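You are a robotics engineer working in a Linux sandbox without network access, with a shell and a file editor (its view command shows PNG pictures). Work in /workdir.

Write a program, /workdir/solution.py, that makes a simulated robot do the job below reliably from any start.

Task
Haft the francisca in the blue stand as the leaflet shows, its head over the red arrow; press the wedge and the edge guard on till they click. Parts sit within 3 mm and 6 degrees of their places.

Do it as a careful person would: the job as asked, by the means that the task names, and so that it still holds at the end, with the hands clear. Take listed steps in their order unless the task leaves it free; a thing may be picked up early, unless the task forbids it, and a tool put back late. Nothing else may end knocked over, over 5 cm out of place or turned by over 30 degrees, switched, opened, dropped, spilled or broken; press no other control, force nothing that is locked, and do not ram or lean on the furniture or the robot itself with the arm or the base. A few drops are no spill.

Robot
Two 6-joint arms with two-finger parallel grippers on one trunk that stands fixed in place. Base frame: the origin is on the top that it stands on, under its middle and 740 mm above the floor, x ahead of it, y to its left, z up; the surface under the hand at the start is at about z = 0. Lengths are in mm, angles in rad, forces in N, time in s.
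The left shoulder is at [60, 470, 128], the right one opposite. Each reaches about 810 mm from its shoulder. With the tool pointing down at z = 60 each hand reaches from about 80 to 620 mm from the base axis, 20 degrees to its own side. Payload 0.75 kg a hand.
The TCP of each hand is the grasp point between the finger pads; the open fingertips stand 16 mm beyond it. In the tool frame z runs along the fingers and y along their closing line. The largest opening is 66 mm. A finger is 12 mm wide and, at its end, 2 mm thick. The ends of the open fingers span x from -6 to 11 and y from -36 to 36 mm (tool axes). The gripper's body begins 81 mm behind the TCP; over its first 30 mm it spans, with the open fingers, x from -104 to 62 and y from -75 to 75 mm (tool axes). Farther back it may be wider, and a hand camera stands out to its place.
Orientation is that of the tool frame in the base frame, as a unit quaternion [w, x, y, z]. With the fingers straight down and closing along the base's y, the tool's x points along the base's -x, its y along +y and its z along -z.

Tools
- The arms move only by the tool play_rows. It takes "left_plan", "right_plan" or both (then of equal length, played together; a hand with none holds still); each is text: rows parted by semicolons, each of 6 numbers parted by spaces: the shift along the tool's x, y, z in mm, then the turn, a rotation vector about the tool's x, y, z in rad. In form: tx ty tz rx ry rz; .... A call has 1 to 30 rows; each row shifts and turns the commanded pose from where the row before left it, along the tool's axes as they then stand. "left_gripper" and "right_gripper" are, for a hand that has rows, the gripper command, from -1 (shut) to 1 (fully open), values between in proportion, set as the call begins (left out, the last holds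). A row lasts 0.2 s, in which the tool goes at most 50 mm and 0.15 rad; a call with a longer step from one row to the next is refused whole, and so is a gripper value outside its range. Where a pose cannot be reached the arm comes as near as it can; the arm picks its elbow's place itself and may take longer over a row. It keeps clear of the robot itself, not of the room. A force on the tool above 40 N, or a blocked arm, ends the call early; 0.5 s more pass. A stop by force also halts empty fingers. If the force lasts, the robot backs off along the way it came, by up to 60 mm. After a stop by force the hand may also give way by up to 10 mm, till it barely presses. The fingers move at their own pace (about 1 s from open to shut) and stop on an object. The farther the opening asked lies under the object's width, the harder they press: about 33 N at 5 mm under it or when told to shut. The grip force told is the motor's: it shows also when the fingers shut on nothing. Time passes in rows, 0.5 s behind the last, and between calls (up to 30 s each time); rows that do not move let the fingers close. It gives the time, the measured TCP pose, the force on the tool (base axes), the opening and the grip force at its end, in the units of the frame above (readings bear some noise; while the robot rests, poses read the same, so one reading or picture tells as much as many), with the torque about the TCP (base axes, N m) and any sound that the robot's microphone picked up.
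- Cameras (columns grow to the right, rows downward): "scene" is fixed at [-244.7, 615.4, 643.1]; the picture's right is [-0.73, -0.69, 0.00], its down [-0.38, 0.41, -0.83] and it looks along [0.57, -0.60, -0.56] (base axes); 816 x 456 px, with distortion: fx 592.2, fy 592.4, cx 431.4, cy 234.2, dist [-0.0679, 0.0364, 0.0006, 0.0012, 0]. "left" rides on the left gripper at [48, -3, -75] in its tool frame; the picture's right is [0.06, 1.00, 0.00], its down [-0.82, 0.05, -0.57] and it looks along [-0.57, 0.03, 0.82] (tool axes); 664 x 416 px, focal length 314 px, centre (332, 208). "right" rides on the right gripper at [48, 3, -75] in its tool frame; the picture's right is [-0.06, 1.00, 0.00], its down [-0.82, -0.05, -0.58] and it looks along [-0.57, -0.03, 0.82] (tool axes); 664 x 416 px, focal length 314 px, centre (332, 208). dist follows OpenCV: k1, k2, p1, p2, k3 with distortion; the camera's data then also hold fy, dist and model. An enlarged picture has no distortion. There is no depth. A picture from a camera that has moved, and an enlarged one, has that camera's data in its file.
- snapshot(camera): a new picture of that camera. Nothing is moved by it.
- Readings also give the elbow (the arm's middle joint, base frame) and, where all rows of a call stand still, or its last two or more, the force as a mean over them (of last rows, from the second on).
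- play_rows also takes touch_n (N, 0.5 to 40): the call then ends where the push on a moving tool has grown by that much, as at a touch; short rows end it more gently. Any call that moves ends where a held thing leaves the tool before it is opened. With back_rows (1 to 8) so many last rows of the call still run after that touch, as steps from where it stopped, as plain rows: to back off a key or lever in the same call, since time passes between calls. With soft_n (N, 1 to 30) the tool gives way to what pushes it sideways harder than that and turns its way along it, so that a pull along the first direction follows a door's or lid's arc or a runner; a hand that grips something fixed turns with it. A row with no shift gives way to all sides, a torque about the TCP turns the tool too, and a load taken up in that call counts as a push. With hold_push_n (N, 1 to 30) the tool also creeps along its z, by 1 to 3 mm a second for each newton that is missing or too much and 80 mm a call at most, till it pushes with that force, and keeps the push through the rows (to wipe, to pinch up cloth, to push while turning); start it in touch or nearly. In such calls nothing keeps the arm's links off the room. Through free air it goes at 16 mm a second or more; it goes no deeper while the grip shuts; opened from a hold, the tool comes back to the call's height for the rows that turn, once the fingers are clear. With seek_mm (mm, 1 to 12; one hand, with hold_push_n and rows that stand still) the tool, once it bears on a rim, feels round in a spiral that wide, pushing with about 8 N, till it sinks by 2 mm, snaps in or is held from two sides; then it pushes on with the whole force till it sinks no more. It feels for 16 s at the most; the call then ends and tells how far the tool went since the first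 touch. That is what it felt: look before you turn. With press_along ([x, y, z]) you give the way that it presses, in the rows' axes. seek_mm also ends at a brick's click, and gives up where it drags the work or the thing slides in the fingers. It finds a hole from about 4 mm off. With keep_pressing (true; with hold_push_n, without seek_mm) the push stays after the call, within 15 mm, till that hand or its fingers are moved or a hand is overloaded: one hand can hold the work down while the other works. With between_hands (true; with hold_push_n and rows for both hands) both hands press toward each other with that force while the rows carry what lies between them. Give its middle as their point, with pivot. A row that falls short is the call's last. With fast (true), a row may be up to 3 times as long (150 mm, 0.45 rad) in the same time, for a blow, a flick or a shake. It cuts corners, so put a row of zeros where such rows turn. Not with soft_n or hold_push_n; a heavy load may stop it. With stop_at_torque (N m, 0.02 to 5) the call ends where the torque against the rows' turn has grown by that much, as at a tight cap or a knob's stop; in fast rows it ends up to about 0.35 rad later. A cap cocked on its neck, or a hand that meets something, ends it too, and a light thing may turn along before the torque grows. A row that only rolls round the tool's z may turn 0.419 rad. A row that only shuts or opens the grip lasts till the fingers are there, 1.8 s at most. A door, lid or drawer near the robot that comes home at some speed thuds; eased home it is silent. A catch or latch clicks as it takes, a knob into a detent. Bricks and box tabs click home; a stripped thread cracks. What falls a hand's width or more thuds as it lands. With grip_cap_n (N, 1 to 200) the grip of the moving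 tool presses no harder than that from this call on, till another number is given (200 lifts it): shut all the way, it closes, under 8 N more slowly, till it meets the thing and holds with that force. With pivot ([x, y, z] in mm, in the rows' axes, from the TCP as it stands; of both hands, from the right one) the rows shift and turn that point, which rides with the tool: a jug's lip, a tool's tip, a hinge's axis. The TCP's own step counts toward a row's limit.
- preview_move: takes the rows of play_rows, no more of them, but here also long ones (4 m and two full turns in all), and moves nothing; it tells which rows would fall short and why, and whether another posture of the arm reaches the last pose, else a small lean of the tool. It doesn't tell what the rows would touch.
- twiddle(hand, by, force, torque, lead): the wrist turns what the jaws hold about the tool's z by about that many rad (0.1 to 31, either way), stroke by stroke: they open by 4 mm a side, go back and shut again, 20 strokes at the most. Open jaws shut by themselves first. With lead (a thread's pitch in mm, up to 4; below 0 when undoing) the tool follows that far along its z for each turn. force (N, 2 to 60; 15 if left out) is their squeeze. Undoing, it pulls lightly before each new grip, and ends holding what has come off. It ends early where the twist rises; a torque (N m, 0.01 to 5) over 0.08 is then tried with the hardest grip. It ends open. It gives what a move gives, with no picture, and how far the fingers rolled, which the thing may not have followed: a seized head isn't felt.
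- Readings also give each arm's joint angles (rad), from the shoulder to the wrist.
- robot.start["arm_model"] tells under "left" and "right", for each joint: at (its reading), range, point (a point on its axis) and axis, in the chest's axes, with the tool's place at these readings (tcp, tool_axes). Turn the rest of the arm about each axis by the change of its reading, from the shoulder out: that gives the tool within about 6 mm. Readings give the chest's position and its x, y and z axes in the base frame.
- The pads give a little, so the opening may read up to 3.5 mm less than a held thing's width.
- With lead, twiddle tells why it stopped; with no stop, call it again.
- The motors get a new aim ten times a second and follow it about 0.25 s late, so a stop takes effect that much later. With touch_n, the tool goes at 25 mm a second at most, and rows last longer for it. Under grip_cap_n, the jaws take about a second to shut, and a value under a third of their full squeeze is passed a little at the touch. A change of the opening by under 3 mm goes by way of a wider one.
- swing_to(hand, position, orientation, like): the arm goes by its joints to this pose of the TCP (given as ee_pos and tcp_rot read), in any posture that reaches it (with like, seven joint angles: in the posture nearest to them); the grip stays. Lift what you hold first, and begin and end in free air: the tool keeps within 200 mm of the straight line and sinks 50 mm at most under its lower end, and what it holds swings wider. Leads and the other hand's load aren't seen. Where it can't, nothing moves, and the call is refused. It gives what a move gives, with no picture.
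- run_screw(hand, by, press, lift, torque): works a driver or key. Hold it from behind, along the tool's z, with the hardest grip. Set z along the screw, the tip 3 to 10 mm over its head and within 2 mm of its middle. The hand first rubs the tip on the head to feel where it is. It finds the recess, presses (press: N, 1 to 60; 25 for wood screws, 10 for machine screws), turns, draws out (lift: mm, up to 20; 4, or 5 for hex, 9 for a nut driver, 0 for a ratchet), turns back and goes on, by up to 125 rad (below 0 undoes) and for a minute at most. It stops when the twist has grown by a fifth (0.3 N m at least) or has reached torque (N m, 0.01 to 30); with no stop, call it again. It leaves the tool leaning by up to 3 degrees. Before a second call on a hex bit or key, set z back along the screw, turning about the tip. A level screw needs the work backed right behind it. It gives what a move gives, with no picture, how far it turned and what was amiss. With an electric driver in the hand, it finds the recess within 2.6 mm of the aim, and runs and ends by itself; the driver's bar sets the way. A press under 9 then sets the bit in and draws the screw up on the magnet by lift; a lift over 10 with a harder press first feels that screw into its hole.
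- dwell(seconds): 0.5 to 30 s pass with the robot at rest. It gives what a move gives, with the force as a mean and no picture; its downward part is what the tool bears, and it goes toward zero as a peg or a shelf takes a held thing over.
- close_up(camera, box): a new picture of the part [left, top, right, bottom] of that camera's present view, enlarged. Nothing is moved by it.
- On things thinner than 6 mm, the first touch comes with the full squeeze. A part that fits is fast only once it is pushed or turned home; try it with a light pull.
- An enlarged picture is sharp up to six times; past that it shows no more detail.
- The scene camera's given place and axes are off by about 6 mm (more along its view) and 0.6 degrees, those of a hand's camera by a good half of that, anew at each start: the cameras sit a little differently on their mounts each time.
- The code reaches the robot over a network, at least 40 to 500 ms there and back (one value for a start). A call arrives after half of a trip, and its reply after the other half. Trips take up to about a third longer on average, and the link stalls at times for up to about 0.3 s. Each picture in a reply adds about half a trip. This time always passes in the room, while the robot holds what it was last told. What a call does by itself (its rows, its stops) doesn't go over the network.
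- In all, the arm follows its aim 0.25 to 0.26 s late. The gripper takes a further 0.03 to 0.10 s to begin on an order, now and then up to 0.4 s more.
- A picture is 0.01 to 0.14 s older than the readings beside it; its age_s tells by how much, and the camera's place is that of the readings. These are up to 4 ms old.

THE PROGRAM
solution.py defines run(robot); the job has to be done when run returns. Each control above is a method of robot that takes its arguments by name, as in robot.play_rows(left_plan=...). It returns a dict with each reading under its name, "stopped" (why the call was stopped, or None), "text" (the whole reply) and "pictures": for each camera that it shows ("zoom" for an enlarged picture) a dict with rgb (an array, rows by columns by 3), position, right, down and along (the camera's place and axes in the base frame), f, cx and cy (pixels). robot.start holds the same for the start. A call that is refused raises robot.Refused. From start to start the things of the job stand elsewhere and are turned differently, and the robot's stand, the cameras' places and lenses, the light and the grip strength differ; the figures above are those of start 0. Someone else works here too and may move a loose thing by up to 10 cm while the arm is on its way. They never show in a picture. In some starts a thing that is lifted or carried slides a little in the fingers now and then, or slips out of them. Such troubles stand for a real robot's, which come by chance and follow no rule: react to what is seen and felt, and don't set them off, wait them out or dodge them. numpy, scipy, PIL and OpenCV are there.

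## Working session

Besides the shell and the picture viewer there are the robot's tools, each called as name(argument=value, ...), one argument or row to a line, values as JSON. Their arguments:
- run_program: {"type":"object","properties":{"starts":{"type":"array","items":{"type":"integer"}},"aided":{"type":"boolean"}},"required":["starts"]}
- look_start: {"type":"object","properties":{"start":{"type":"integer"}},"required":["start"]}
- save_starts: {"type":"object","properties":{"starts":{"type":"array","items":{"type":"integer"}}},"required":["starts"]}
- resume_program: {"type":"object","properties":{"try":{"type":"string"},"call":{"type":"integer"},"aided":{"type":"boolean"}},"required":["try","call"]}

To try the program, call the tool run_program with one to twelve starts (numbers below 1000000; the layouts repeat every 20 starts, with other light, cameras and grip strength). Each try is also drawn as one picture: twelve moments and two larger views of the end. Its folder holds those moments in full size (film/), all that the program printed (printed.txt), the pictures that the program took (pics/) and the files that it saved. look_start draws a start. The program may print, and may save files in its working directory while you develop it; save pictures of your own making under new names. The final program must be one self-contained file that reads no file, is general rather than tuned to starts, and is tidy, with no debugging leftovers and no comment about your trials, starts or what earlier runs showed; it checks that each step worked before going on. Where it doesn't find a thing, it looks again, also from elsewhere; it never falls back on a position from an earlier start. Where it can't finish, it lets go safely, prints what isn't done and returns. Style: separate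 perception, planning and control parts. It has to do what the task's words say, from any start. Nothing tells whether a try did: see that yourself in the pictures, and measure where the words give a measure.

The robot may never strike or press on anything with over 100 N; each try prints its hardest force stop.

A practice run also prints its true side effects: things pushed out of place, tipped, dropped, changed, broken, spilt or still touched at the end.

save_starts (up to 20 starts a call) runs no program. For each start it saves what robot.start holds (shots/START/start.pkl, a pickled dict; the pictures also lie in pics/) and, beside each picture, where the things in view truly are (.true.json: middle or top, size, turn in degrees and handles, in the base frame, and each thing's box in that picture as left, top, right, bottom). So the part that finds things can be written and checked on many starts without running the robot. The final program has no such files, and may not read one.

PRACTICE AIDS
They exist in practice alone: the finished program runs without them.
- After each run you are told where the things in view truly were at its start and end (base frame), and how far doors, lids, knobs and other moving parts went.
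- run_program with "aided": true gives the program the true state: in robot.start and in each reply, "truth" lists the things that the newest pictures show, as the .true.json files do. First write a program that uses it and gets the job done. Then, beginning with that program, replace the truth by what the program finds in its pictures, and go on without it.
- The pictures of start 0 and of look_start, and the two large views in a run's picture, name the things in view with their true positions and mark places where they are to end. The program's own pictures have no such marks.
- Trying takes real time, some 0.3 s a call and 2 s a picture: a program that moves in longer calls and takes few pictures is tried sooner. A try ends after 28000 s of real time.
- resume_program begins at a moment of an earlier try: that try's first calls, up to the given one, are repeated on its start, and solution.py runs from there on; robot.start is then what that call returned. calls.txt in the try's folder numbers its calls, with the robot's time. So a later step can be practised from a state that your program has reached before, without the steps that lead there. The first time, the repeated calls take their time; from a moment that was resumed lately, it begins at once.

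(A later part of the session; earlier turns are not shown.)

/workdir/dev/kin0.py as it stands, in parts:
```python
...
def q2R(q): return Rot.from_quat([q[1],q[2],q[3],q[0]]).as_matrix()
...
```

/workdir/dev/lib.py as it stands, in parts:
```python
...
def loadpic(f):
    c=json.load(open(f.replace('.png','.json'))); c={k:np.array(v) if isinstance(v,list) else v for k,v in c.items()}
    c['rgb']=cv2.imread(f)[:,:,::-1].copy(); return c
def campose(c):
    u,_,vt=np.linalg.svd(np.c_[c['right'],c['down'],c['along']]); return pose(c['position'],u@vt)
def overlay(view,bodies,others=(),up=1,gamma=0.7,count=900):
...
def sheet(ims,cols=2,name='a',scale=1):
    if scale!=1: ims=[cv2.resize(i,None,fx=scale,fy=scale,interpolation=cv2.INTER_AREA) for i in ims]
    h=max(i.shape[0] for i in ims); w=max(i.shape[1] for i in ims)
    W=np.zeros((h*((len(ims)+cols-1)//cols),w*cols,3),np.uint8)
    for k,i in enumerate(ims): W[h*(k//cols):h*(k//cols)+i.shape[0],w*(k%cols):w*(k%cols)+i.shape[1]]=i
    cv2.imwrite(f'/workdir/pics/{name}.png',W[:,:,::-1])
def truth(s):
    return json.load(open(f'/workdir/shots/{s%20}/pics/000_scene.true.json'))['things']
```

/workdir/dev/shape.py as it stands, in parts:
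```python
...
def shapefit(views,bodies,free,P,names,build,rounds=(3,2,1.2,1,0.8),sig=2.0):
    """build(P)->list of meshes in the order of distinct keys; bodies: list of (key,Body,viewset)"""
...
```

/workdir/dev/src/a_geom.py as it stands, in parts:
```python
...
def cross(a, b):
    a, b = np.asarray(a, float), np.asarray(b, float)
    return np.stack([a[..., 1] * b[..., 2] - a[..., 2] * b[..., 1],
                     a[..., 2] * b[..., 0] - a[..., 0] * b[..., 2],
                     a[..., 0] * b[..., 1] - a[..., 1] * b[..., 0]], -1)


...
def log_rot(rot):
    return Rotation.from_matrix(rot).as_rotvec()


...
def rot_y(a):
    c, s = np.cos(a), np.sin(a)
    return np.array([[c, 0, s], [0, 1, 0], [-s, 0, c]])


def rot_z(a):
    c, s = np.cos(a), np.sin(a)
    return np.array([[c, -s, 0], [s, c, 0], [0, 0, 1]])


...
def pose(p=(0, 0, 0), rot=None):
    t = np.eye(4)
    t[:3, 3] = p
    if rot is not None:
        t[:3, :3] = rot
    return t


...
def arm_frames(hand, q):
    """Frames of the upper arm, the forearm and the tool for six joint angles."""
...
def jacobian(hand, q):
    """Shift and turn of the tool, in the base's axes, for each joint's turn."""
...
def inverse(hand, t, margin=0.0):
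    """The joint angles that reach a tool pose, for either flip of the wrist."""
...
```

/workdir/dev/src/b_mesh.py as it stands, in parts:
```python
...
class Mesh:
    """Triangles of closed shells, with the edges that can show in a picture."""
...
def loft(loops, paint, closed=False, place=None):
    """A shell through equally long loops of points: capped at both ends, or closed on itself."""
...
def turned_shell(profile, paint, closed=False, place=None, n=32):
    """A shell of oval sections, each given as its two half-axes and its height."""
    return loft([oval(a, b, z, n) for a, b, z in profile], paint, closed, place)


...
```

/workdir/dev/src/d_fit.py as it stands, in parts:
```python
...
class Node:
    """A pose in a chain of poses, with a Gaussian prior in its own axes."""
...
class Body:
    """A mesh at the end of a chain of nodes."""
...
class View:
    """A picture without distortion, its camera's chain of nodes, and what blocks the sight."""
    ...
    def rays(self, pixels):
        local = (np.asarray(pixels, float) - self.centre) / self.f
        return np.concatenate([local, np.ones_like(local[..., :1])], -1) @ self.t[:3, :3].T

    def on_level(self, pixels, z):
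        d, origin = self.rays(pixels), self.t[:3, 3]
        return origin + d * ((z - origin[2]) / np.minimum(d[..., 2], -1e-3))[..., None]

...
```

run_program(
  starts=[17,19,11],
  aided=true,
)

```text
start 17: the program ran to its end; ended at 212 s after 138 calls; force stops 0; side effects: none; picture: runs/008_start17/film.png
truly, at the start (base frame, mm): short hickory haft middle [195.0, 54.0, 25.0], turned 0.0 degrees; brass grip ring middle [85.0, 136.0, 7.0], turned 163.0 degrees; leather grip middle [471.0, 25.0, 45.0], turned -91.0 degrees; brass grip ring middle [310.0, 297.0, 17.0], turned -62.0 degrees; copper collar middle [83.0, 245.0, 14.0], turned -19.0 degrees; blunt francisca head middle [350.0, -224.0, 73.0], turned 91.0 degrees; walnut wedge middle [265.0, -175.0, 32.0], turned -90.0 degrees; red leather edge guard middle [157.0, -257.0, 14.0], turned 134.0 degrees; leaflet middle [542.0, 405.0, 133.0], turned -91.0 degrees
truly, at the end (base frame, mm): short hickory haft middle [195.0, 54.0, 25.0], turned 0.0 degrees; leather grip middle [471.0, 25.0, 45.0], turned -91.0 degrees; brass grip ring middle [310.0, 297.0, 17.0], turned -62.0 degrees; blunt francisca head middle [350.0, -224.0, 73.0], turned 91.0 degrees; walnut wedge middle [265.0, -175.0, 32.0], turned -90.0 degrees; red leather edge guard middle [157.0, -257.0, 14.0], turned 134.0 degrees; leaflet middle [542.0, 405.0, 133.0], turned -91.0 degrees
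ht [ 338. -100.  183.] -> [-7.3 13.2 -1.8] [1.3 2.  0. ] None 189.1 [0.7, 0.5, 4.0] 65.9 ['hardest press of base, trunk or arm so far: 36 N', 'stops so far: 1']
right [367. -98. 245.] -> [ -9.9  13.1 -22.6] [-0.9  3.4  1.3] None 190.1 [0.1, 1.0, -4.2] 65.9 ['hardest press of base, trunk or arm so far: 36 N', 'stops so far: 1']
right [ 419. -156.  236.] -> [-11.7  16.8 -11.8] [0.8 2.6 1.3] None 192.4 [-9.6, -8.6, -4.5] 65.9 ['hardest press of base, trunk or arm so far: 36 N', 'stops so far: 1']
right [ 416. -147.  211.] -> [-8.4 15.9 -7.8] [0.9 2.2 0.8] None 193.4 [-2.2, -2.8, 0.7] 65.9 ['hardest press of base, trunk or arm so far: 36 N', 'stops so far: 1']
right [ 420. -166.  260.] -> [ -5.7  17.9 -23.3] [-0.3  3.4  0.4] None 194.5 [-1.5, 0.1, -4.0] 65.9 ['hardest press of base, trunk or arm so far: 36 N', 'stops so far: 1']
right [ 222. -117.  270.] -> [-5.4 14.4 -7. ] [0.1 2.1 0.4] None 196.7 [1.6, 6.8, 2.8] 65.9 ['hardest press of base, trunk or arm so far: 36 N', 'stops so far: 1']
right [ 204. -116.  272.] -> [-5.5 14.  -7.3] [0.  2.1 0.4] None 197.9 [0.7, 6.8, 2.4] 65.9 ['hardest press of base, trunk or arm so far: 36 N', 'stops so far: 1']
right [ 239. -119.  269.] -> [-10.6  12.   -9.4] [0.2 2.2 1.1] None 199.0 [-2.0, -5.7, -4.0] 65.9 ['hardest press of base, trunk or arm so far: 36 N', 'stops so far: 1']
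right [180. -87. 329.] -> [-4.  10.8 -4. ] [ 0.4  1.7 -0.4] None 202.2 [-2.0, -9.0, -7.3] 65.9 ['hardest press of base, trunk or arm so far: 36 N', 'stops so far: 1']
right [203. -78. 327.] -> [-9.  10.4 -4.4] [0.  2.1 0.7] None 203.3 [-4.0, -9.4, -6.4] 65.9 ['hardest press of base, trunk or arm so far: 36 N', 'stops so far: 1']
right [158. -96. 331.] -> [-2.1 14.1 -5.9] [0.3 1.7 0.7] None 204.3 [3.7, 8.9, 6.4] 65.9 ['hardest press of base, trunk or arm so far: 36 N', 'stops so far: 1']
right [ 384. -113.  267.] -> [ -8.   17.4 -15.8] [-0.4  2.7  1.3] None 207.0 [5.8, 7.2, 1.3] 65.9 ['hardest press of base, trunk or arm so far: 36 N', 'stops so far: 1']
right [ 373. -109.  291.] -> [ -5.   12.7 -21.1] [-0.3  3.6  0. ] None 208.1 [1.3, -0.1, -4.7] 65.9 ['hardest press of base, trunk or arm so far: 36 N', 'stops so far: 1']
right [ 394. -119.  242.] -> [-10.8  15.7  -7.8] [0.6 1.9 1.3] None 209.2 [1.1, 0.3, 3.4] 65.9 ['hardest press of base, trunk or arm so far: 36 N', 'stops so far: 1']
right [ 200. -400.  300.] -> [-2.5 15.  -5.4] [1.4 1.7 0.9] None 211.8 [1.1, 2.0, 4.5] 65.9 ['hardest press of base, trunk or arm so far: 36 N', 'stops so far: 1']

start 19: the program ran to its end; ended at 217 s after 138 calls; force stops 0; side effects: none; picture: runs/008_start19/film.png
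truly, at the start (base frame, mm): short hickory haft middle [245.0, 54.0, 25.0], turned 0.0 degrees; brass grip ring middle [529.0, -10.0, 7.0], turned 50.0 degrees; leather grip middle [322.0, 231.0, 55.0], turned -155.0 degrees; brass grip ring middle [139.0, 289.0, 7.0], turned -80.0 degrees; copper collar middle [187.0, 113.0, 14.0], turned 95.0 degrees; blunt francisca head middle [400.0, -224.0, 73.0], turned 91.0 degrees; walnut wedge middle [315.0, -175.0, 32.0], turned -90.0 degrees; red leather edge guard middle [246.0, -295.0, 8.0], turned 113.0 degrees; leaflet middle [546.0, 380.0, 133.0], turned -92.0 degrees
truly, at the end (base frame, mm): short hickory haft middle [245.0, 54.0, 25.0], turned 0.0 degrees; brass grip ring middle [529.0, -10.0, 7.0], turned 50.0 degrees; leather grip middle [322.0, 231.0, 55.0], turned -155.0 degrees; brass grip ring middle [139.0, 289.0, 7.0], turned -80.0 degrees; copper collar middle [187.0, 113.0, 14.0], turned 95.0 degrees; blunt francisca head middle [400.0, -224.0, 73.0], turned 91.0 degrees; walnut wedge middle [315.0, -175.0, 32.0], turned -90.0 degrees; red leather edge guard middle [246.0, -295.0, 8.0], turned 113.0 degrees; leaflet middle [546.0, 380.0, 133.0], turned -92.0 degrees
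 [ 338. -100.  183.] -> [-10.6  20.2  -2.2] [1.8 2.5 0.2] None 193.8 [0.4, 1.1, 3.5] 66.0 ['hardest press of base, trunk or arm so far: 40 N', 'stops so far: 1']
right [367. -98. 245.] -> [-12.8  17.  -22.9] [-0.5  3.9  1.6] None 194.9 [0.2, -1.6, -4.6] 66.0 ['hardest press of base, trunk or arm so far: 40 N', 'stops so far: 1']
right [ 419. -156.  236.] -> [-13.7  21.6 -14. ] [1.3 3.1 1.7] None 197.2 [-10.6, -9.3, -5.3] 66.0 ['hardest press of base, trunk or arm so far: 40 N', 'stops so far: 1']
right [ 416. -147.  211.] -> [-10.1  19.8  -8. ] [1.9 2.8 0.7] None 198.4 [0.7, 1.0, 4.8] 66.0 ['hardest press of base, trunk or arm so far: 40 N', 'stops so far: 1']
right [ 420. -166.  260.] -> [ -7.1  21.  -26.3] [0.1 4.2 0.4] None 199.4 [-1.1, 0.4, -5.8] 66.0 ['hardest press of base, trunk or arm so far: 40 N', 'stops so far: 1']
right [ 222. -117.  270.] -> [-6.2 19.4 -4.5] [0.5 2.7 0.5] None 201.5 [3.2, 6.3, 3.1] 66.0 ['hardest press of base, trunk or arm so far: 40 N', 'stops so far: 1']
right [ 204. -116.  272.] -> [-5.4 18.2 -4.4] [0.7 2.7 0.2] None 202.6 [1.4, 8.0, 2.3] 66.0 ['hardest press of base, trunk or arm so far: 40 N', 'stops so far: 1']
right [ 239. -119.  269.] -> [-12.7  14.9  -8.2] [0.4 2.5 1.4] None 203.7 [-2.7, -6.5, -3.2] 66.0 ['hardest press of base, trunk or arm so far: 40 N', 'stops so far: 1']
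right [180. -87. 329.] -> [-4.8 13.  -4.1] [ 0.7  2.4 -0.2] None 207.0 [-2.3, -10.3, -8.7] 66.0 ['hardest press of base, trunk or arm so far: 40 N', 'stops so far: 1']
right [203. -78. 327.] -> [-9.6 12.1 -4. ] [0.2 2.9 0.8] None 208.1 [-4.9, -10.5, -7.8] 66.0 ['hardest press of base, trunk or arm so far: 40 N', 'stops so far: 1']
right [158. -96. 331.] -> [-2.1 17.2 -3.8] [0.8 2.3 0.8] None 209.3 [4.2, 11.1, 7.0] 66.0 ['hardest press of base, trunk or arm so far: 40 N', 'stops so far: 1']
right [ 384. -113.  267.] -> [ -9.9  20.5 -15.5] [0.2 3.3 1.5] None 212.0 [6.3, 8.2, 2.9] 66.0 ['hardest press of base, trunk or arm so far: 40 N', 'stops so far: 1']
right [ 373. -109.  291.] -> [ -6.5  15.5 -22.6] [0.3 4.1 0.3] None 213.1 [-0.9, -0.1, -6.5] 66.0 ['hardest press of base, trunk or arm so far: 40 N', 'stops so far: 1']
right [ 394. -119.  242.] -> [-12.6  20.3  -6.4] [1.6 2.5 1.3] None 214.2 [-0.6, 1.4, 5.1] 66.0 ['hardest press of base, trunk or arm so far: 40 N', 'stops so far: 1']
right [ 200. -400.  300.] -> [-3.5 14.7 -7.4] [2.2 2.1 0.8] None 216.9 [1.1, 3.3, 5.2] 66.0 ['hardest press of base, trunk or arm so far: 40 N', 'stops so far: 1']

start 11: the program ran to its end; ended at 206 s after 138 calls; force stops 0; side effects: none; picture: runs/008_start11/film.png
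truly, at the start (base frame, mm): short hickory haft middle [195.0, 54.0, 25.0], turned 0.0 degrees; brass grip ring middle [382.0, 276.0, 17.0], turned 21.0 degrees; leather grip middle [229.0, 102.0, 36.0], turned 83.0 degrees; brass grip ring middle [481.0, 66.0, 7.0], turned 80.0 degrees; copper collar middle [399.0, -66.0, 14.0], turned 162.0 degrees; blunt francisca head middle [350.0, -224.0, 73.0], turned 91.0 degrees; walnut wedge middle [265.0, -175.0, 32.0], turned -90.0 degrees; red leather edge guard middle [89.0, 1.0, 14.0], turned -106.0 degrees; leaflet middle [564.0, 340.0, 133.0], turned -90.0 degrees
truly, at the end (base frame, mm): short hickory haft middle [195.0, 54.0, 25.0], turned 0.0 degrees; brass grip ring middle [382.0, 276.0, 17.0], turned 21.0 degrees; leather grip middle [229.0, 102.0, 36.0], turned 83.0 degrees; brass grip ring middle [481.0, 66.0, 7.0], turned 80.0 degrees; copper collar middle [399.0, -66.0, 14.0], turned 162.0 degrees; blunt francisca head middle [350.0, -224.0, 73.0], turned 91.0 degrees; walnut wedge middle [265.0, -175.0, 32.0], turned -90.0 degrees; red leather edge guard middle [89.0, 1.0, 14.0], turned -106.0 degrees; leaflet middle [564.0, 340.0, 133.0], turned -90.0 degrees
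.1  3.2 -2.3] None 184.2 [-0.2, 0.5, 3.3] 66.2 ['hardest press of base, trunk or arm so far: 47 N', 'stops so far: 2']
right [367. -98. 245.] -> [  6.8  -3.9 -39.1] [-5.7  4.6 -0.9] None 185.2 [0.4, 0.2, -4.4] 66.2 ['hardest press of base, trunk or arm so far: 47 N', 'stops so far: 2']
right [ 419. -156.  236.] -> [  3.2  -4.4 -25.3] [-3.9  3.7 -0.8] None 187.6 [-11.0, -9.3, -6.3] 66.2 ['hardest press of base, trunk or arm so far: 47 N', 'stops so far: 2']
right [ 416. -147.  211.] -> [  6.5  -6.9 -20.2] [-3.1  3.3 -1.2] None 188.6 [2.1, 2.8, 3.8] 66.2 ['hardest press of base, trunk or arm so far: 47 N', 'stops so far: 2']
right [ 420. -166.  260.] -> [  7.4  -3.1 -35.8] [-4.9  4.6 -1.9] None 189.6 [2.4, 2.8, -1.1] 66.2 ['hardest press of base, trunk or arm so far: 47 N', 'stops so far: 2']
right [ 222. -117.  270.] -> [ 12.1   3.1 -17.9] [-4.8  3.4 -2. ] None 191.6 [3.8, 6.5, 3.5] 66.2 ['hardest press of base, trunk or arm so far: 47 N', 'stops so far: 2']
right [ 204. -116.  272.] -> [ 13.4   3.5 -17.1] [-4.5  3.5 -2.3] None 192.7 [2.0, 7.8, 3.5] 66.2 ['hardest press of base, trunk or arm so far: 47 N', 'stops so far: 2']
right [ 239. -119.  269.] -> [  5.4  -0.1 -19.7] [-4.4  3.5 -1.3] None 193.7 [-3.6, -5.6, -4.0] 66.2 ['hardest press of base, trunk or arm so far: 47 N', 'stops so far: 2']
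right [180. -87. 329.] -> [ 15.5   5.  -17.2] [-4.4  3.1 -2.3] None 196.9 [-3.2, -10.6, -7.7] 66.2 ['hardest press of base, trunk or arm so far: 47 N', 'stops so far: 2']
right [203. -78. 327.] -> [ 11.    4.6 -18.6] [-4.7  3.7 -1.8] None 198.0 [-4.9, -10.8, -7.8] 66.2 ['hardest press of base, trunk or arm so far: 47 N', 'stops so far: 2']
right [158. -96. 331.] -> [ 18.3  11.3 -18.3] [-4.4  3.  -1.7] None 199.0 [5.3, 10.1, 6.7] 66.2 ['hardest press of base, trunk or arm so far: 47 N', 'stops so far: 2']
right [ 384. -113.  267.] -> [  8.5  -0.4 -30.4] [-4.8  3.9 -1.2] None 201.6 [7.7, 7.4, 0.9] 66.2 ['hardest press of base, trunk or arm so far: 47 N', 'stops so far: 2']
right [ 373. -109.  291.] -> [ 10.4  -2.7 -37.8] [-4.7  4.8 -2. ] None 202.6 [0.6, 0.0, -5.4] 66.2 ['hardest press of base, trunk or arm so far: 47 N', 'stops so far: 2']
right [ 394. -119.  242.] -> [  5.4  -4.4 -20.3] [-3.8  3.  -1.2] None 203.6 [0.3, 0.9, 3.8] 66.2 ['hardest press of base, trunk or arm so far: 47 N', 'stops so far: 2']
right [ 200. -400.  300.] -> [4.4 6.7 5.3] [-3.2  2.8 -1.2] None 206.3 [2.5, 3.2, 4.9] 66.2 ['hardest press of base, trunk or arm so far: 47 N', 'stops so far: 2']
```

```bash
cd /workdir/dev; for s in 17 11; do grep -n "stopped" ../runs/008_start$s/printed.txt | cut -c1-520; grep -m3 -n "" ../runs/008_start$s/printed.txt | cut -c1-300; done
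```

```text
1:right [ 177. -150.  263.] -> [-6.7  9.9 -8.7] [-0.3  2.   0.5] stopped in row 2 (right hand): the arm was blocked (upper arm on something outside); the commanded pose is now the measured one 154.8 [-0.8, -2.8, -3.4] 65.9 ['the right upper arm leant on something, up to 36 N', 'hardest press of base, trunk or arm so far: 36 N', 'stops so far: 1', 'stopped in row 2 (right hand): the arm was blocked (upper arm on something outside); the commanded pose is now the measured one']
1:right [ 177. -150.  263.] -> [-6.7  9.9 -8.7] [-0.3  2.   0.5] stopped in row 2 (right hand): the arm was blocked (upper arm on something outside); the commanded pose is now the measured one 154.8 [-0.8, -2.8, -3.4] 65.9 ['the right upper arm leant on something, up to 36 N', 'hardest press of base
2:right [172. -44. 227.] -> [-7.  11.3 -2.1] [0.6 2.  0.6] None 157.0 [-2.8, -10.7, -4.9] 65.9 ['hardest press of base, trunk or arm so far: 36 N', 'stops so far: 1']
3:right [193. -42. 252.] -> [-10.7  15.4 -13.3] [-1.5  2.4  1.4] None 158.1 [-0.2, 1.1, -3.1] 65.9 ['hardest press of base, trunk or arm so far: 36 N', 'stops so far: 1']
1:right [ 168. -134.  273.] -> [ 15.3  -7.3 -11.8] [-3.7  2.8 -3. ] stopped in row 3 (right hand): the arm was blocked (upper arm on something outside); the commanded pose is now the measured one 148.1 [-2.8, -3.0, -5.0] 66.2 ['the right upper arm leant on something, up to 19 N', 'stops so far: 1', 'stopped in row 3 (right hand): the arm was blocked (upper arm on something outside); the commanded pose is now the measured one']
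3:right [ 177. -150.  263.] -> [  8.2   1.5 -13.7] [-4.4  3.2 -1.6] stopped in row 2 (right hand): the arm was blocked (upper arm on something outside); the commanded pose is now the measured one 150.6 [-1.4, -0.9, 0.2] 66.2 ['the right upper arm leant on something, up to 47 N', 'hardest press of base, trunk or arm so far: 47 N', 'stops so far: 2', 'stopped in row 2 (right hand): the arm was blocked (upper arm on something outside); the commanded pose is now the measured one']
1:right [ 168. -134.  273.] -> [ 15.3  -7.3 -11.8] [-3.7  2.8 -3. ] stopped in row 3 (right hand): the arm was blocked (upper arm on something outside); the commanded pose is now the measured one 148.1 [-2.8, -3.0, -5.0] 66.2 ['the right upper arm leant on something, up to 19 N', 'stops so far: 1', 
2:right [ 160. -119.  282.] -> [ 16.3  -8.5 -12. ] [-3.8  2.4 -2.7] None 149.2 [-0.2, -5.3, -4.2] 66.2 ['stops so far: 1']
3:right [ 177. -150.  263.] -> [  8.2   1.5 -13.7] [-4.4  3.2 -1.6] stopped in row 2 (right hand): the arm was blocked (upper arm on something outside); the commanded pose is now the measured one 150.6 [-1.4, -0.9, 0.2] 66.2 ['the right upper arm leant on something, up to 47 N', 'hardest press of ba
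```

View /workdir/runs/008_start11/film.png

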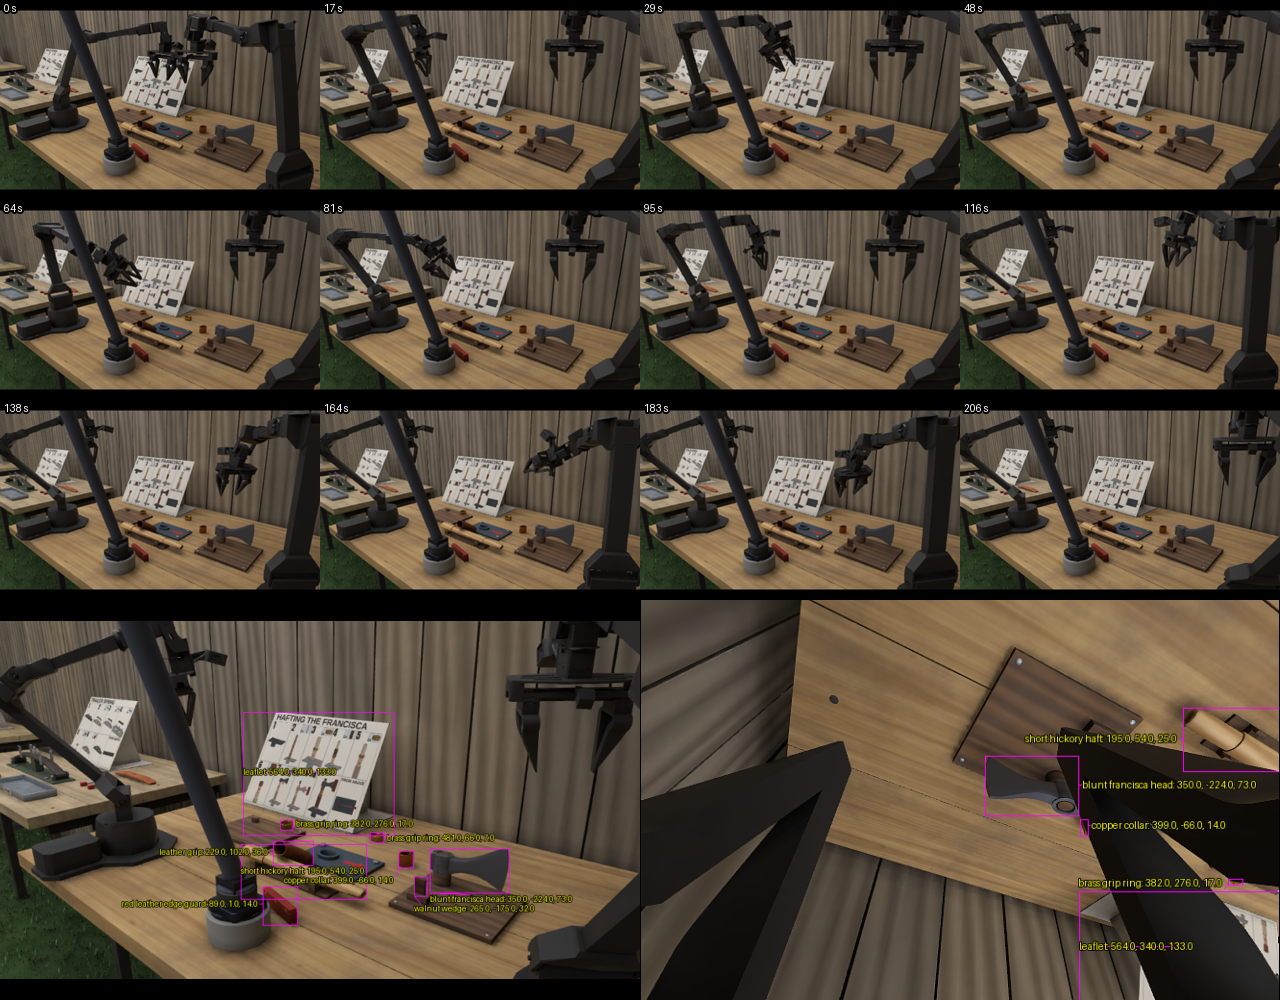

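```bash
cd /workdir/dev; cat > t8.py <<'E'
from lib import *
from kin0 import q2R,j6
for s in (17,19,11):
    L=pickle.load(open(f'../runs/008_start{s}/log.pkl','rb')) if os.path.exists(f'../runs/008_start{s}/log.pkl') else None
    D=pickle.load(open(f'../runs/008_start{s}/D.pkl','rb'))
    print(s,'elbow y range',[ (round(min(arm_frames(h,d[1])[1][1,3] for d in D if d[0]==h)),round(max(arm_frames(h,d[1])[1][1,3] for d in D if d[0]==h))) for h in HANDS])
    D=[d for d in D if d[0]=='left']
    E=[];TAU=[];G=[];DIR=[]
    for h,c,dr,p,qt,f,m in D:
        T=pose(p,q2R(qt)); q=min(inverse(h,T),key=lambda a:abs(a-c).sum()); J=jacobian(h,q)
        E.append(c-q); TAU.append(-(J[:3].T@f/1000+J[3:].T@m)); DIR.append(dr)
        u,fo,t=arm_frames(h,q); w=t[:3,3]-t[:3,2]*HAND_LENGTH
        # gravity torque of unit masses: tool point(s), wrist, elbow
        Jt=lambda pt,n: np.r_[(J[:3]+cross(J[3:].T,pt-t[:3,3]).T)[2,:n],np.zeros(6-n)]/1000
        G.append(np.array([Jt(fo[:3,3],2),Jt(w,3),Jt(t[:3,3],6),Jt(t[:3,3]+100*t[:3,0],6)]))
    E,TAU,G,DIR=map(np.array,(E,TAU,G,DIR))
    for j in range(6):
        A=np.c_[TAU[:,j],G[:,:,j],np.ones(len(E))]; x,*_=np.linalg.lstsq(A,E[:,j],rcond=1e-6); res=E[:,j]-A@x
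        A2=np.c_[DIR[:,j],G[:,:,j],np.ones(len(E))]; x2,*_=np.linalg.lstsq(A2,E[:,j],rcond=1e-6); res2=E[:,j]-A2@x2
        print(j,'K',round(1/x[0]),'res',round(res.std()/DEG,2),'| b',round(x2[0]/DEG,2),'g',x2[1:]/DEG,'res',round(res2.std()/DEG,2),'mean sag',round(E[:,j].mean()/DEG,2),'tau',np.abs(TAU[:,j]).mean().round(2))
from kin0 import tool,ik
E
python3 t8.py; grep -n "elbow" ../runs/008_start17/calls.txt | head -2; head -5 ../runs/008_start17/calls.txt | cut -c1-200;  python3 - <<'E'
import sys; sys.path.insert(0,'/workdir/dev')
from lib import *
D=pickle.load(open(f'../runs/008_start17/D.pkl','rb'))
for d in D[44::2]: print(arm_frames(d[0],d[1])[1][:3,3],np.array(d[3]),d[1]/DEG)
E
```

```text
17 elbow y range [(346, 593), (-588, -317)]
0 K 165 res 0.29 | b 0.22 g [ 0.    0.    0.    0.   -0.05] res 0.25 mean sag -0.05 tau 0.34
1 K 463 res 0.47 | b 0.44 g [ 6.73 -4.64  2.41 -1.49 -1.6 ] res 0.21 mean sag -0.58 tau 0.78
2 K 239 res 0.27 | b 0.53 g [ 0.    8.49 -1.37  1.78  1.95] res 0.23 mean sag -0.58 tau 2.0
3 K 260 res 0.36 | b 0.26 g [-0.   -0.    3.41 -0.68  0.14] res 0.26 mean sag 0.14 tau 0.24
4 K -2457 res 0.29 | b 0.2 g [-0.    0.    0.74 -0.22 -0.04] res 0.22 mean sag -0.08 tau 0.97
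5 K 19 res 0.41 | b 0.43 g [ 0.    0.    0.   -3.48 -0.1 ] res 0.36 mean sag -0.11 tau 0.12
19 elbow y range [(346, 593), (-588, -317)]
0 K 183 res 0.31 | b 0.28 g [ 0.    0.    0.    0.   -0.06] res 0.21 mean sag -0.06 tau 0.42
1 K 383 res 0.45 | b 0.43 g [ 5.2  -3.32  2.04 -0.44 -0.95] res 0.19 mean sag -0.48 tau 0.82
2 K 249 res 0.24 | b 0.52 g [-0.    5.86  1.1  -1.57  0.95] res 0.19 mean sag -0.71 tau 2.06
3 K 474 res 0.33 | b 0.23 g [-0.    0.    1.86  0.85  0.07] res 0.24 mean sag 0.09 tau 0.25
4 K -14839 res 0.26 | b 0.16 g [0.   0.   0.51 1.51 0.01] res 0.2 mean sag -0.02 tau 0.98
5 K 31 res 0.31 | b 0.21 g [ 0.   0.  -0.  -4.9 -0.1] res 0.29 mean sag -0.11 tau 0.09
11 elbow y range [(346, 593), (-588, -317)]
0 K 175 res 0.27 | b 0.29 g [ 0.    0.    0.    0.   -0.02] res 0.16 mean sag -0.02 tau 0.44
1 K 611 res 0.42 | b 0.41 g [ 0.79  1.27  0.09  0.6  -0.07] res 0.14 mean sag -0.57 tau 0.88
2 K 259 res 0.21 | b 0.52 g [ 0.    1.97  0.68 -0.3   0.08] res 0.13 mean sag -0.66 tau 2.12
3 K -1616 res 0.28 | b 0.19 g [-0.   -0.    0.33  3.   -0.04] res 0.2 mean sag -0.01 tau 0.28
4 K 1662 res 0.27 | b 0.21 g [-0.   -0.    0.92  0.2   0.06] res 0.18 mean sag 0.0 tau 0.97
5 K 16 res 0.32 | b 0.4 g [ 0.    0.   -0.   -7.04  0.01] res 0.28 mean sag -0.0 tau 0.1
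1 1.2 s swing_to
2 2.1 s swing_to
3 4.2 s play_rows
4 6.2 s play_rows
5 9.5 s play_rows
[ -19.17 -559.74  409.56] [ 203.6 -173.   226.7] [ 48.58 -34.34 137.86  53.52  32.63 -91.85]
[ 133.32 -395.11  415.43] [ 316.3 -140.8  313.7] [ 45.61   8.72  62.3   14.89 100.58 -41.32]
[  81.01 -431.75  430.81] [249.1 -61.7 288.8] [ 61.23  -3.11  85.96   8.89  64.64 -43.33]
[  81.07 -402.21  425.59] [270.  -30.6 196.7] [ 72.73   2.11 103.44 -35.08  37.11  42.46]
[ 209.75 -316.94  346.51] [420.7 -36.5 213.3] [ 45.63  33.11  41.68  13.97  87.81 -63.57]
[ 183.33 -402.85  399.81] [ 438.2 -163.4  196.8] [ 28.57  16.01  76.28  26.19  77.26 -93.51]
[ 122.81 -427.14  424.34] [ 353.8 -205.9  180.2] [ 34.31   3.08  96.54  15.45  75.17 -30.  ]
[  90.27 -316.96  391.18] [152.  -44.3 313.1] [ 78.81  19.35  45.27  -1.94 112.93  -9.08]
[   4.18 -539.96  420.56] [ 253.  -184.2  260.5] [ 51.41 -28.32 119.57  10.36  45.76 -10.66]
[  27.61 -573.63  414.03] [ 161.8 -122.7  270. ] [ 72.65 -32.1  129.33   7.54  21.1  -10.82]
[  95.86 -346.    405.38] [182.4 -26.6 238.5] [73.87 13.65 67.79 -2.57 92.11  7.93]
[  64.37 -435.8   431.99] [171.5 -31.2 228.4] [ 82.73  -4.84 101.72 -25.62  51.51  65.53]
[ 137.27 -421.14  419.96] [402.1 -62.1 287.5] [ 32.3    6.08  89.7   62.56  53.2  -73.79]
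[  94.79 -424.7   428.56] [ 303.4 -134.5  257.1] [52.48 -0.55 84.74  0.01 79.99 -9.28]
[  24.12 -534.33  424.94] [ 196.3 -143.6  228.5] [ 60.85 -25.24 122.83  10.89  45.72 -45.87]
[  41.74 -476.43  433.33] [ 422.4 -278.6  250.8] [ 19.4  -14.94 109.32  17.13  46.14 -29.32]
[ 108.47 -447.37  429.23] [ 367.5 -258.2  231.1] [ 25.03  -1.24  88.95  12.24  88.77 -42.44]
[ 117.56 -399.57  420.11] [330.4 -86.6 181.3] [ 50.74   5.99  94.28   6.58  57.35 -26.21]
[ 188.   -351.78  379.47] [ 407.5 -130.7  203.4] [42.73 23.41 60.63 -1.13 93.59 20.46]
[  37.22 -540.72  424.78] [ 198.6 -101.9  264.6] [ 72.15 -25.36 121.75 -15.8   31.79  49.09]
[  91.87 -382.64  419.47] [194.3 -67.9 322.9] [ 69.96   6.39  63.54  -0.12  97.85 -37.49]
[  75.66 -451.75  432.99] [367.5 -96.  270.1] [49.37 -6.8  99.61 -0.9  36.71 -0.99]
```

```bash
cd /workdir/dev; cat > t9.py <<'E'
from lib import *
from scipy.optimize import minimize
D=[d for d in pickle.load(open('d17.pkl','rb')) if d['sup']>.45]
def feats(h,T):
    q=inverse(h,T)[0]; J=jacobian(h,q); u,fo,t=arm_frames(h,q); R=t[:3,:3]; p=t[:3,3]; w=p-R[:,2]*HAND_LENGTH
    Jt=lambda pt,n: np.r_[(J[:3]+cross(J[3:].T,pt-p).T)[2,:n],np.zeros(6-n)]/1000
    tg=Jt(fo[:3,3],2)*1.0+Jt(w,3)*0.6+Jt(p-R[:,2]*100,6)*.8
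    sk=lambda v: cross(np.eye(3),v).T
    G={'joint':J*DEG,'bshift':np.eye(6)[:,:3],'bturn':np.vstack([sk(p-SHOULDER[h]),np.eye(3)])*DEG,'tshift':np.vstack([R,0*R]),'tturn':np.vstack([0*R,R])*DEG,
       'grav':J*tg*DEG/np.array([1,.4,.3,.06,.06,.02]),'sin1':np.c_[J*np.sin(q),J*np.cos(q)]*DEG,'sin2':np.c_[J*np.sin(2*q),J*np.cos(2*q)]*DEG,'sign':J*np.tanh(tg/.01)*DEG*[0,0,0,1,1,1],'oturn':np.eye(6)[:,3:]*DEG}
    return q,G
for d in D:
    d['q'],d['G']=feats(d['h'],d['read']); R=d['true'][:3,:3]; B=np.kron(np.eye(2),R)
    d['e']=np.r_[d['true'][:3,3]-d['read'][:3,3],log_rot(R@d['read'][:3,:3].T)]; d['C']=B@d['cov']@B.T
names=list(D[0]['G'])
def build(x,h):
    S=[d for d in D if d['h']==h]; s=np.exp(x); Phi=np.vstack([np.hstack([d['G'][n]*s[i] for i,n in enumerate(names)]) for d in S]); K=Phi@Phi.T
    for i,d in enumerate(S): K[6*i:6*i+6,6*i:6*i+6]+=d['C']*s[-3]**2+np.diag(np.r_[[s[-2]]*3,[s[-1]*DEG]*3]**2)
    return S,K,np.concatenate([d['e'] for d in S])
def nll(x):
    t=0
    for h in HANDS:
        S,K,e=build(x,h); t+=.5*e@np.linalg.solve(K,e)+.5*np.linalg.slogdet(K)[1]
    return t
if __name__=='__main__':
    r=minimize(nll,np.zeros(len(names)+3)-.5,method='L-BFGS-B',bounds=[(-5,3)]*(len(names)+3)); print(r.fun,dict(zip(names+['fit','mm','deg'],np.exp(r.x).round(2))))
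    for h in HANDS:
        S,K,e=build(r.x,h); Ki=np.linalg.inv(K); a=Ki@e
        E=np.array([np.linalg.solve(Ki[6*i:6*i+6,6*i:6*i+6],a[6*i:6*i+6]) for i in range(len(S))]); print(h,len(S),'loo',E[:,:3].std(0),E[:,3:].std(0)/DEG)
        for i,n in enumerate(names): print('  ',n,np.vstack([d['G'][n] for d in S]).T@a*np.exp(r.x[i])**2)
E
python3 t9.py; cat e2.py
```

```text
-724.6261841627293 {'joint': np.float64(1.55), 'bshift': np.float64(2.3), 'bturn': np.float64(0.36), 'tshift': np.float64(0.2), 'tturn': np.float64(0.13), 'grav': np.float64(0.01), 'sin1': np.float64(0.07), 'sin2': np.float64(0.03), 'sign': np.float64(0.1), 'oturn': np.float64(0.04), 'fit': np.float64(1.35), 'mm': np.float64(0.35), 'deg': np.float64(0.11)}
left 23 loo [0.48 0.44 0.41] [0.11 0.14 0.13]
   joint [-1.24  0.31  0.23  3.42 -1.   -1.32]
   bshift [-3.69  1.68  0.71]
   bturn [-0.18 -0.47  0.07]
   tshift [-0.01  0.01 -0.09]
   tturn [-0.13 -0.08  0.01]
   grav [ 0. -0. -0.  0. -0. -0.]
   sin1 [ 0.02  0.03 -0.02  0.01 -0.01  0.04 -0.05 -0.01 -0.02  0.01 -0.02 -0.05]
   sin2 [-0.01  0.01 -0.    0.   -0.01 -0.01 -0.01 -0.01  0.01  0.    0.    0.  ]
   sign [ 0.    0.    0.   -0.   -0.03 -0.  ]
   oturn [-0.01  0.01  0.  ]
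right 23 loo [0.76 0.7  0.48] [0.14 0.24 0.16]
   joint [ 0.35  0.29  0.16 -1.25  0.68 -3.12]
   bshift [3.39 0.29 0.85]
   bturn [-0.31 -0.28  0.02]
   tshift [ 0.14  0.25 -0.1 ]
   tturn [ 0.14 -0.14 -0.02]
   grav [ 0.  0. -0.  0.  0. -0.]
   sin1 [-0.01 -0.02  0.   -0.    0.03  0.06  0.02  0.   -0.11 -0.01 -0.08 -0.  ]
   sin2 [ 0.   -0.01 -0.03  0.   -0.01 -0.    0.    0.   -0.01 -0.   -0.01 -0.  ]
   sign [ 0.    0.    0.    0.17 -0.02 -0.  ]
   oturn [-0.    0.01 -0.01]
from ex import *
def main(robot):
    x=X(robot)
    try: go(x,robot)
    finally: x.r.save()
def go(x,robot):
    T={t['name']:t['centre'] for t in robot.start['truth']}
    hx,hy,_=T['short hickory haft']; S=np.array([hx+105,hy+46-25,8.])
    park={'left':([200,400,280],tool(-30,80)),'right':([250,-400,280],tool(20,80))}
    for h in SH: x.joint(h,*park[h])
    x.snap('scene')
    rng=np.random.default_rng(1)
    for h in SH:
        n=0
        while n<22:
            R=tool(SG[h]*rng.uniform(0,120),rng.uniform(35,105),rng.choice([0,0,1])*rng.uniform(-130,130))
            p=look(S,R,rng.uniform(200,380))
            qs=ik(h,p,R)
            if not qs or p[2]<140 or qs[0][4]<0.3: continue
            w=p-R[:,2]*200
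            if (p[2]<330 and max(p[0],w[0])>330) or min(p[0],w[0])<110: continue
            x.joint(h,p,R,sol=0); x.snap(h); n+=1
        x.joint(h,*park[h],sol=0)
```

```bash
cd /workdir/dev; cat > t10.py <<'E'
from lib import *
from shape import shapefit
import inspect
def scene(s):
    c=loadpic(f'../shots/{s}/pics/000_scene.png'); n=Node(campose(c),7,.6); v=View(c,[n])
    N=Node(pose(np.array(truth(s)[0]['centre'])+[120,26,-25])); B=[Body(m,N) for m in FIXTURES.values()]
    from t2 import aim
    aim(v,n,B,2); Fit([v],B,[n],(8,4,2)); return v,n,B
def build(P):
    lean=P['lean']*DEG
    pole=Mesh(turned_shell([(P['pr'],P['pr'],60),(P['pr'],P['pr'],700)],0,place=pose((P['px'],0,0),rot_y(-lean))))
    foot=Mesh(turned_shell([(P['fr'],P['fr'],0),(P['fr'],P['fr'],P['fh'])],0,place=pose((P['fx'],0,0))))
    leaf=Mesh(loft([np.array([(s*P['w'],P['y0'],P['z0']),(s*P['w'],P['y1'],P['z1']),(s*P['w'],P['y1']+1,P['z1']),(s*P['w'],P['y0']+1,P['z0'])]) for s in(-1,1)],0))
    return dict(pole=pole,foot=foot,leaf=leaf)
if __name__=='__main__':
    P=dict(lean=25,pr=21,px=15,fr=42,fh=35,fx=0,w=210,y0=-96,z0=0,y1=20,z1=265)
    ims=[]
    for s in (0,11,5,8):
        v,n,B=scene(s); L=[t for t in truth(s) if t['name']=='leaflet'][0]; LN=Node(pose(L['centre'][:2]+[0],rot_z(L['yaw']*DEG)))
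        M=build(P); ims.append(overlay(v,B+[Body(M['pole']),Body(M['foot']),Body(M['leaf'],LN)],count=1500))
    sheet(ims)
E
python3 t10.py; cat shape.py
```

```text
from lib import *
def shapefit(views,bodies,free,P,names,build,rounds=(3,2,1.2,1,0.8),sig=2.0):
    """build(P)->list of meshes in the order of distinct keys; bodies: list of (key,Body,viewset)"""
    for reach in rounds:
        M=build(P); D={}
        for n in names:
            Q=dict(P); Q[n]+=0.05; D[n]=build(Q)
        for k,b,_ in bodies: b.mesh=M[k]
        nf=6*len(free); N=nf+len(names); ms=[]
        for v in views:
            bs=[(k,b) for k,b,vs in bodies if v in vs]
            tri=v.triangles([b for k,b in bs]+v.blockers)
            for k,b in bs:
                if not v.may_show(b): continue
                m=Match(v,b,tri,free,reach,500)
                if not m.count: continue
                rel=inv(v.t)@b.t; X0=apply(inv(rel),m.points); E=b.mesh.edges; a=b.mesh.v[E[:,0]]; d=b.mesh.v[E[:,1]]-a
                t=np.clip(np.einsum('ijk,jk->ij',X0[:,None]-a[None],d)/((d*d).sum(1)+1e-9),0,1)
                j=np.linalg.norm(a[None]+t[:,:,None]*d[None]-X0[:,None],axis=2).argmin(1); t=t[np.arange(len(j)),j][:,None]
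                J=np.zeros((m.count,len(names))); p0=v.pixels(m.points)
                for i,n in enumerate(names):
                    V=D[n][k].v; X1=V[E[j,0]]*(1-t)+V[E[j,1]]*t
                    J[:,i]=((v.pixels(apply(rel,X1))-p0)*m.normals).sum(1)/0.05
                m.jac=np.c_[m.jac,J]; m.key=k; ms.append(m)
        prior=np.zeros((N,N)); prior[nf:,nf:]=np.eye(len(names))/sig**2
        for k,n in enumerate(free): prior[6*k:6*k+6,6*k:6*k+6]=n.info
        home=np.concatenate([gap(n.t,n.prior) for n in free]+[np.zeros(len(names))]); ch=np.zeros(N)
        for w in (1,.85,.7,.55,.4,.25,.1,0,0):
            H=prior.copy(); g=prior@home
            for m in ms:
                want,sure=m.assign(ch,w); c=np.nonzero(np.abs(m.jac).sum(0))[0]; Jc=m.jac[:,c]; A=Jc.T*(sure*m.weight); H[np.ix_(c,c)]+=A@Jc; g[c]+=A@want
            ch=np.linalg.solve(H,g)
        for k,n in enumerate(free): n.t=step(n.t,ch[6*k:6*k+6])
        for i,n in enumerate(names): P[n]+=ch[nf+i]
    sd=np.sqrt(np.diag(np.linalg.inv(H)))[nf:]
    print(' '.join('%s=%.2f(%.2f)'%(n,P[n],s) for n,s in zip(names,sd)))
    print({k:round(float(np.concatenate([m.support for m in ms if m.key==k]).mean()),2) for k in set(m.key for m in ms)})
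    return ms
```

View /workdir/pics/a.png

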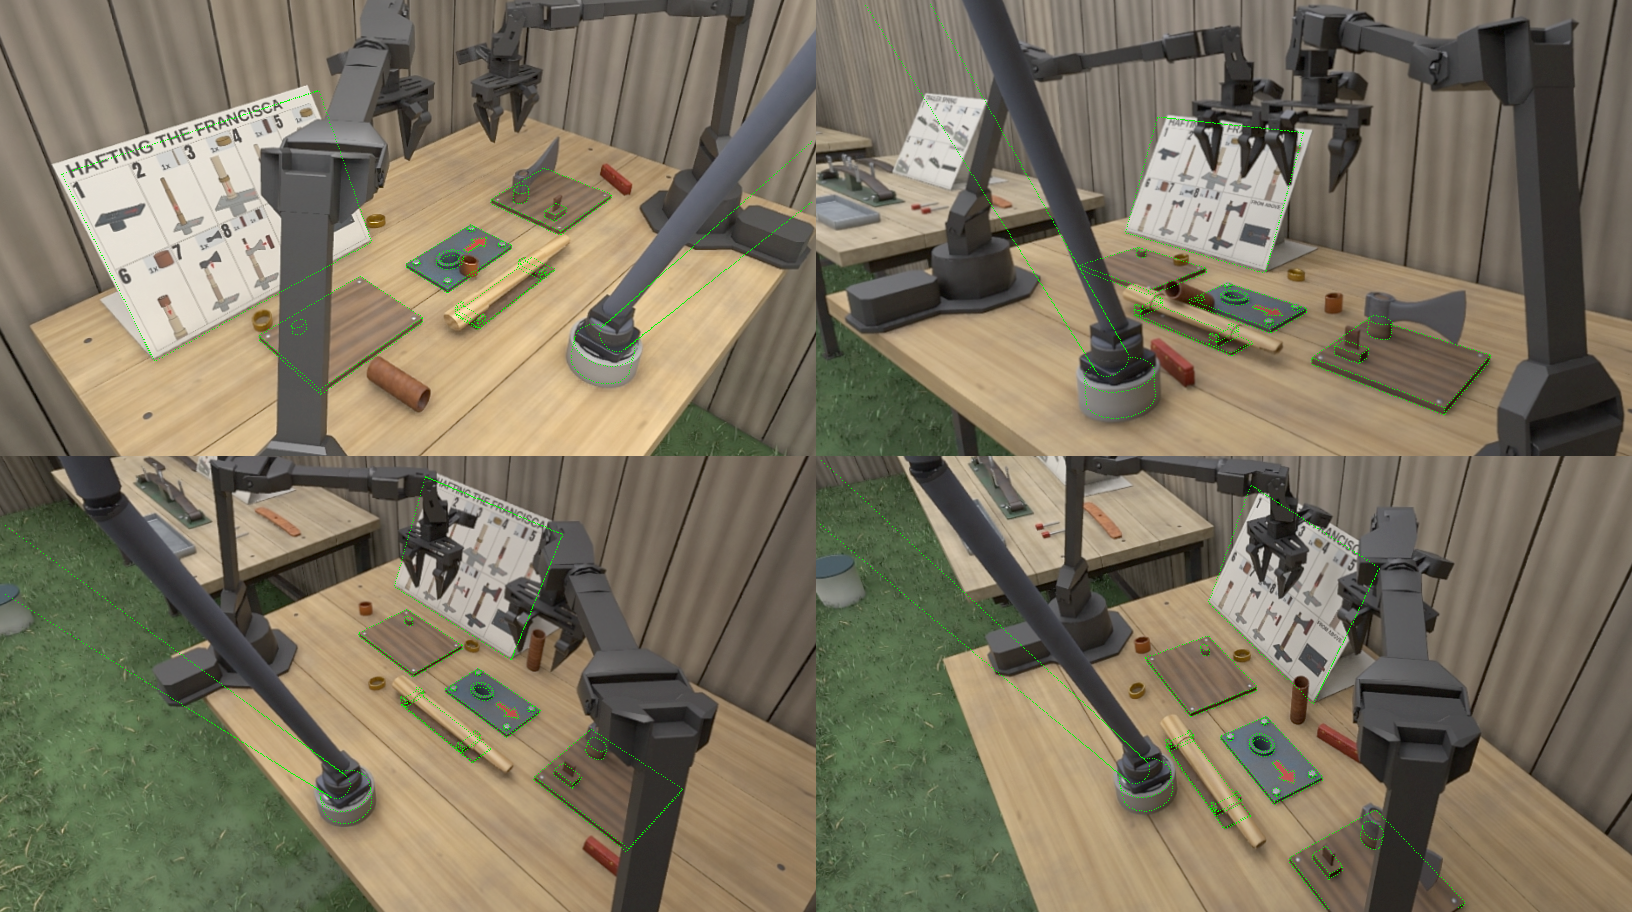

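```bash
cd /workdir/dev; cat > t11.py <<'E'
from t10 import *
V={s:scene(s)[0] for s in (0,11,5,8)}
for s,pts in {0:[(620,305),(816,52)],11:[(302,320),(169,0)],5:[(338,309),(112,59)],8:[(322,294),(109,14)]}.items():
    v=V[s]; o=v.t[:3,3]
    for p in pts:
        d=v.rays(p); print(s,o+d*(-o[1]/d[1]))
print(V[0].on_level([(641,205),(660,237),(800,268),(810,235),(690,185)],0))
print(V[8].on_level([(988-816,668-456),(1000-816,678-456),(1115-816,660-456),(1132-816,634-456)],0))
print('table corners',V[0].on_level([(32,327),(480,118),(815,225),(700,400)],0),V[8].on_level([(945-816,660-456),(1215-816,570-456),(1632-816,745-456)],0))
P=dict(lean=25,pr=21,px=15,fr=42,fh=35,fx=0,w=210,y0=-96,z0=0,y1=40,z1=265)
bs=[];nodes=[]
for s in (0,11,5,8,2,14):
    v,n,B=scene(s); L=[t for t in truth(s) if t['name']=='leaflet'][0]; LN=Node(pose(L['centre'][:2]+[0],rot_z(L['yaw']*DEG)))
    V[s]=v; bs.append(('leaf',Body(None,LN),[v]))
shapefit(list(V.values()),bs,[],P,['w','y0','z0','y1','z1'],build,(20,12,6,3),10)
E
python3 t11.py
```

```text
0 [ -9.39   0.   114.03]
0 [-126.12    0.    479.51]
11 [  2.52   0.   105.47]
11 [-121.33    0.    454.94]
5 [ -3.25   0.   102.9 ]
5 [-159.17    0.    560.86]
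8 [ -4.13   0.   101.07]
8 [-162.82    0.    570.45]
[[ 165.42 -445.08    0.  ]
 [  83.49 -362.49    0.  ]
 [-140.09 -444.17    0.  ]
 [-120.91 -569.43    0.  ]
 [ 128.27 -597.07    0.  ]]
[[-145.06  467.61    0.  ]
 [-132.36  422.17    0.  ]
 [  90.31  356.42    0.  ]
 [ 159.    424.39    0.  ]]
table corners [[ 673.08  548.79    0.  ]
 [ 690.85 -556.65    0.  ]
 [-117.27 -614.23    0.  ]
 [-135.53  -31.67    0.  ]] [[-215.41  541.47    0.  ]
 [ 458.21  574.75    0.  ]
 [ 800.33 -366.03    0.  ]]
w=211.07(0.10) y0=-96.40(0.25) z0=6.11(0.24) y1=49.78(0.32) z1=260.53(0.17)
{'leaf': 0.61}
```

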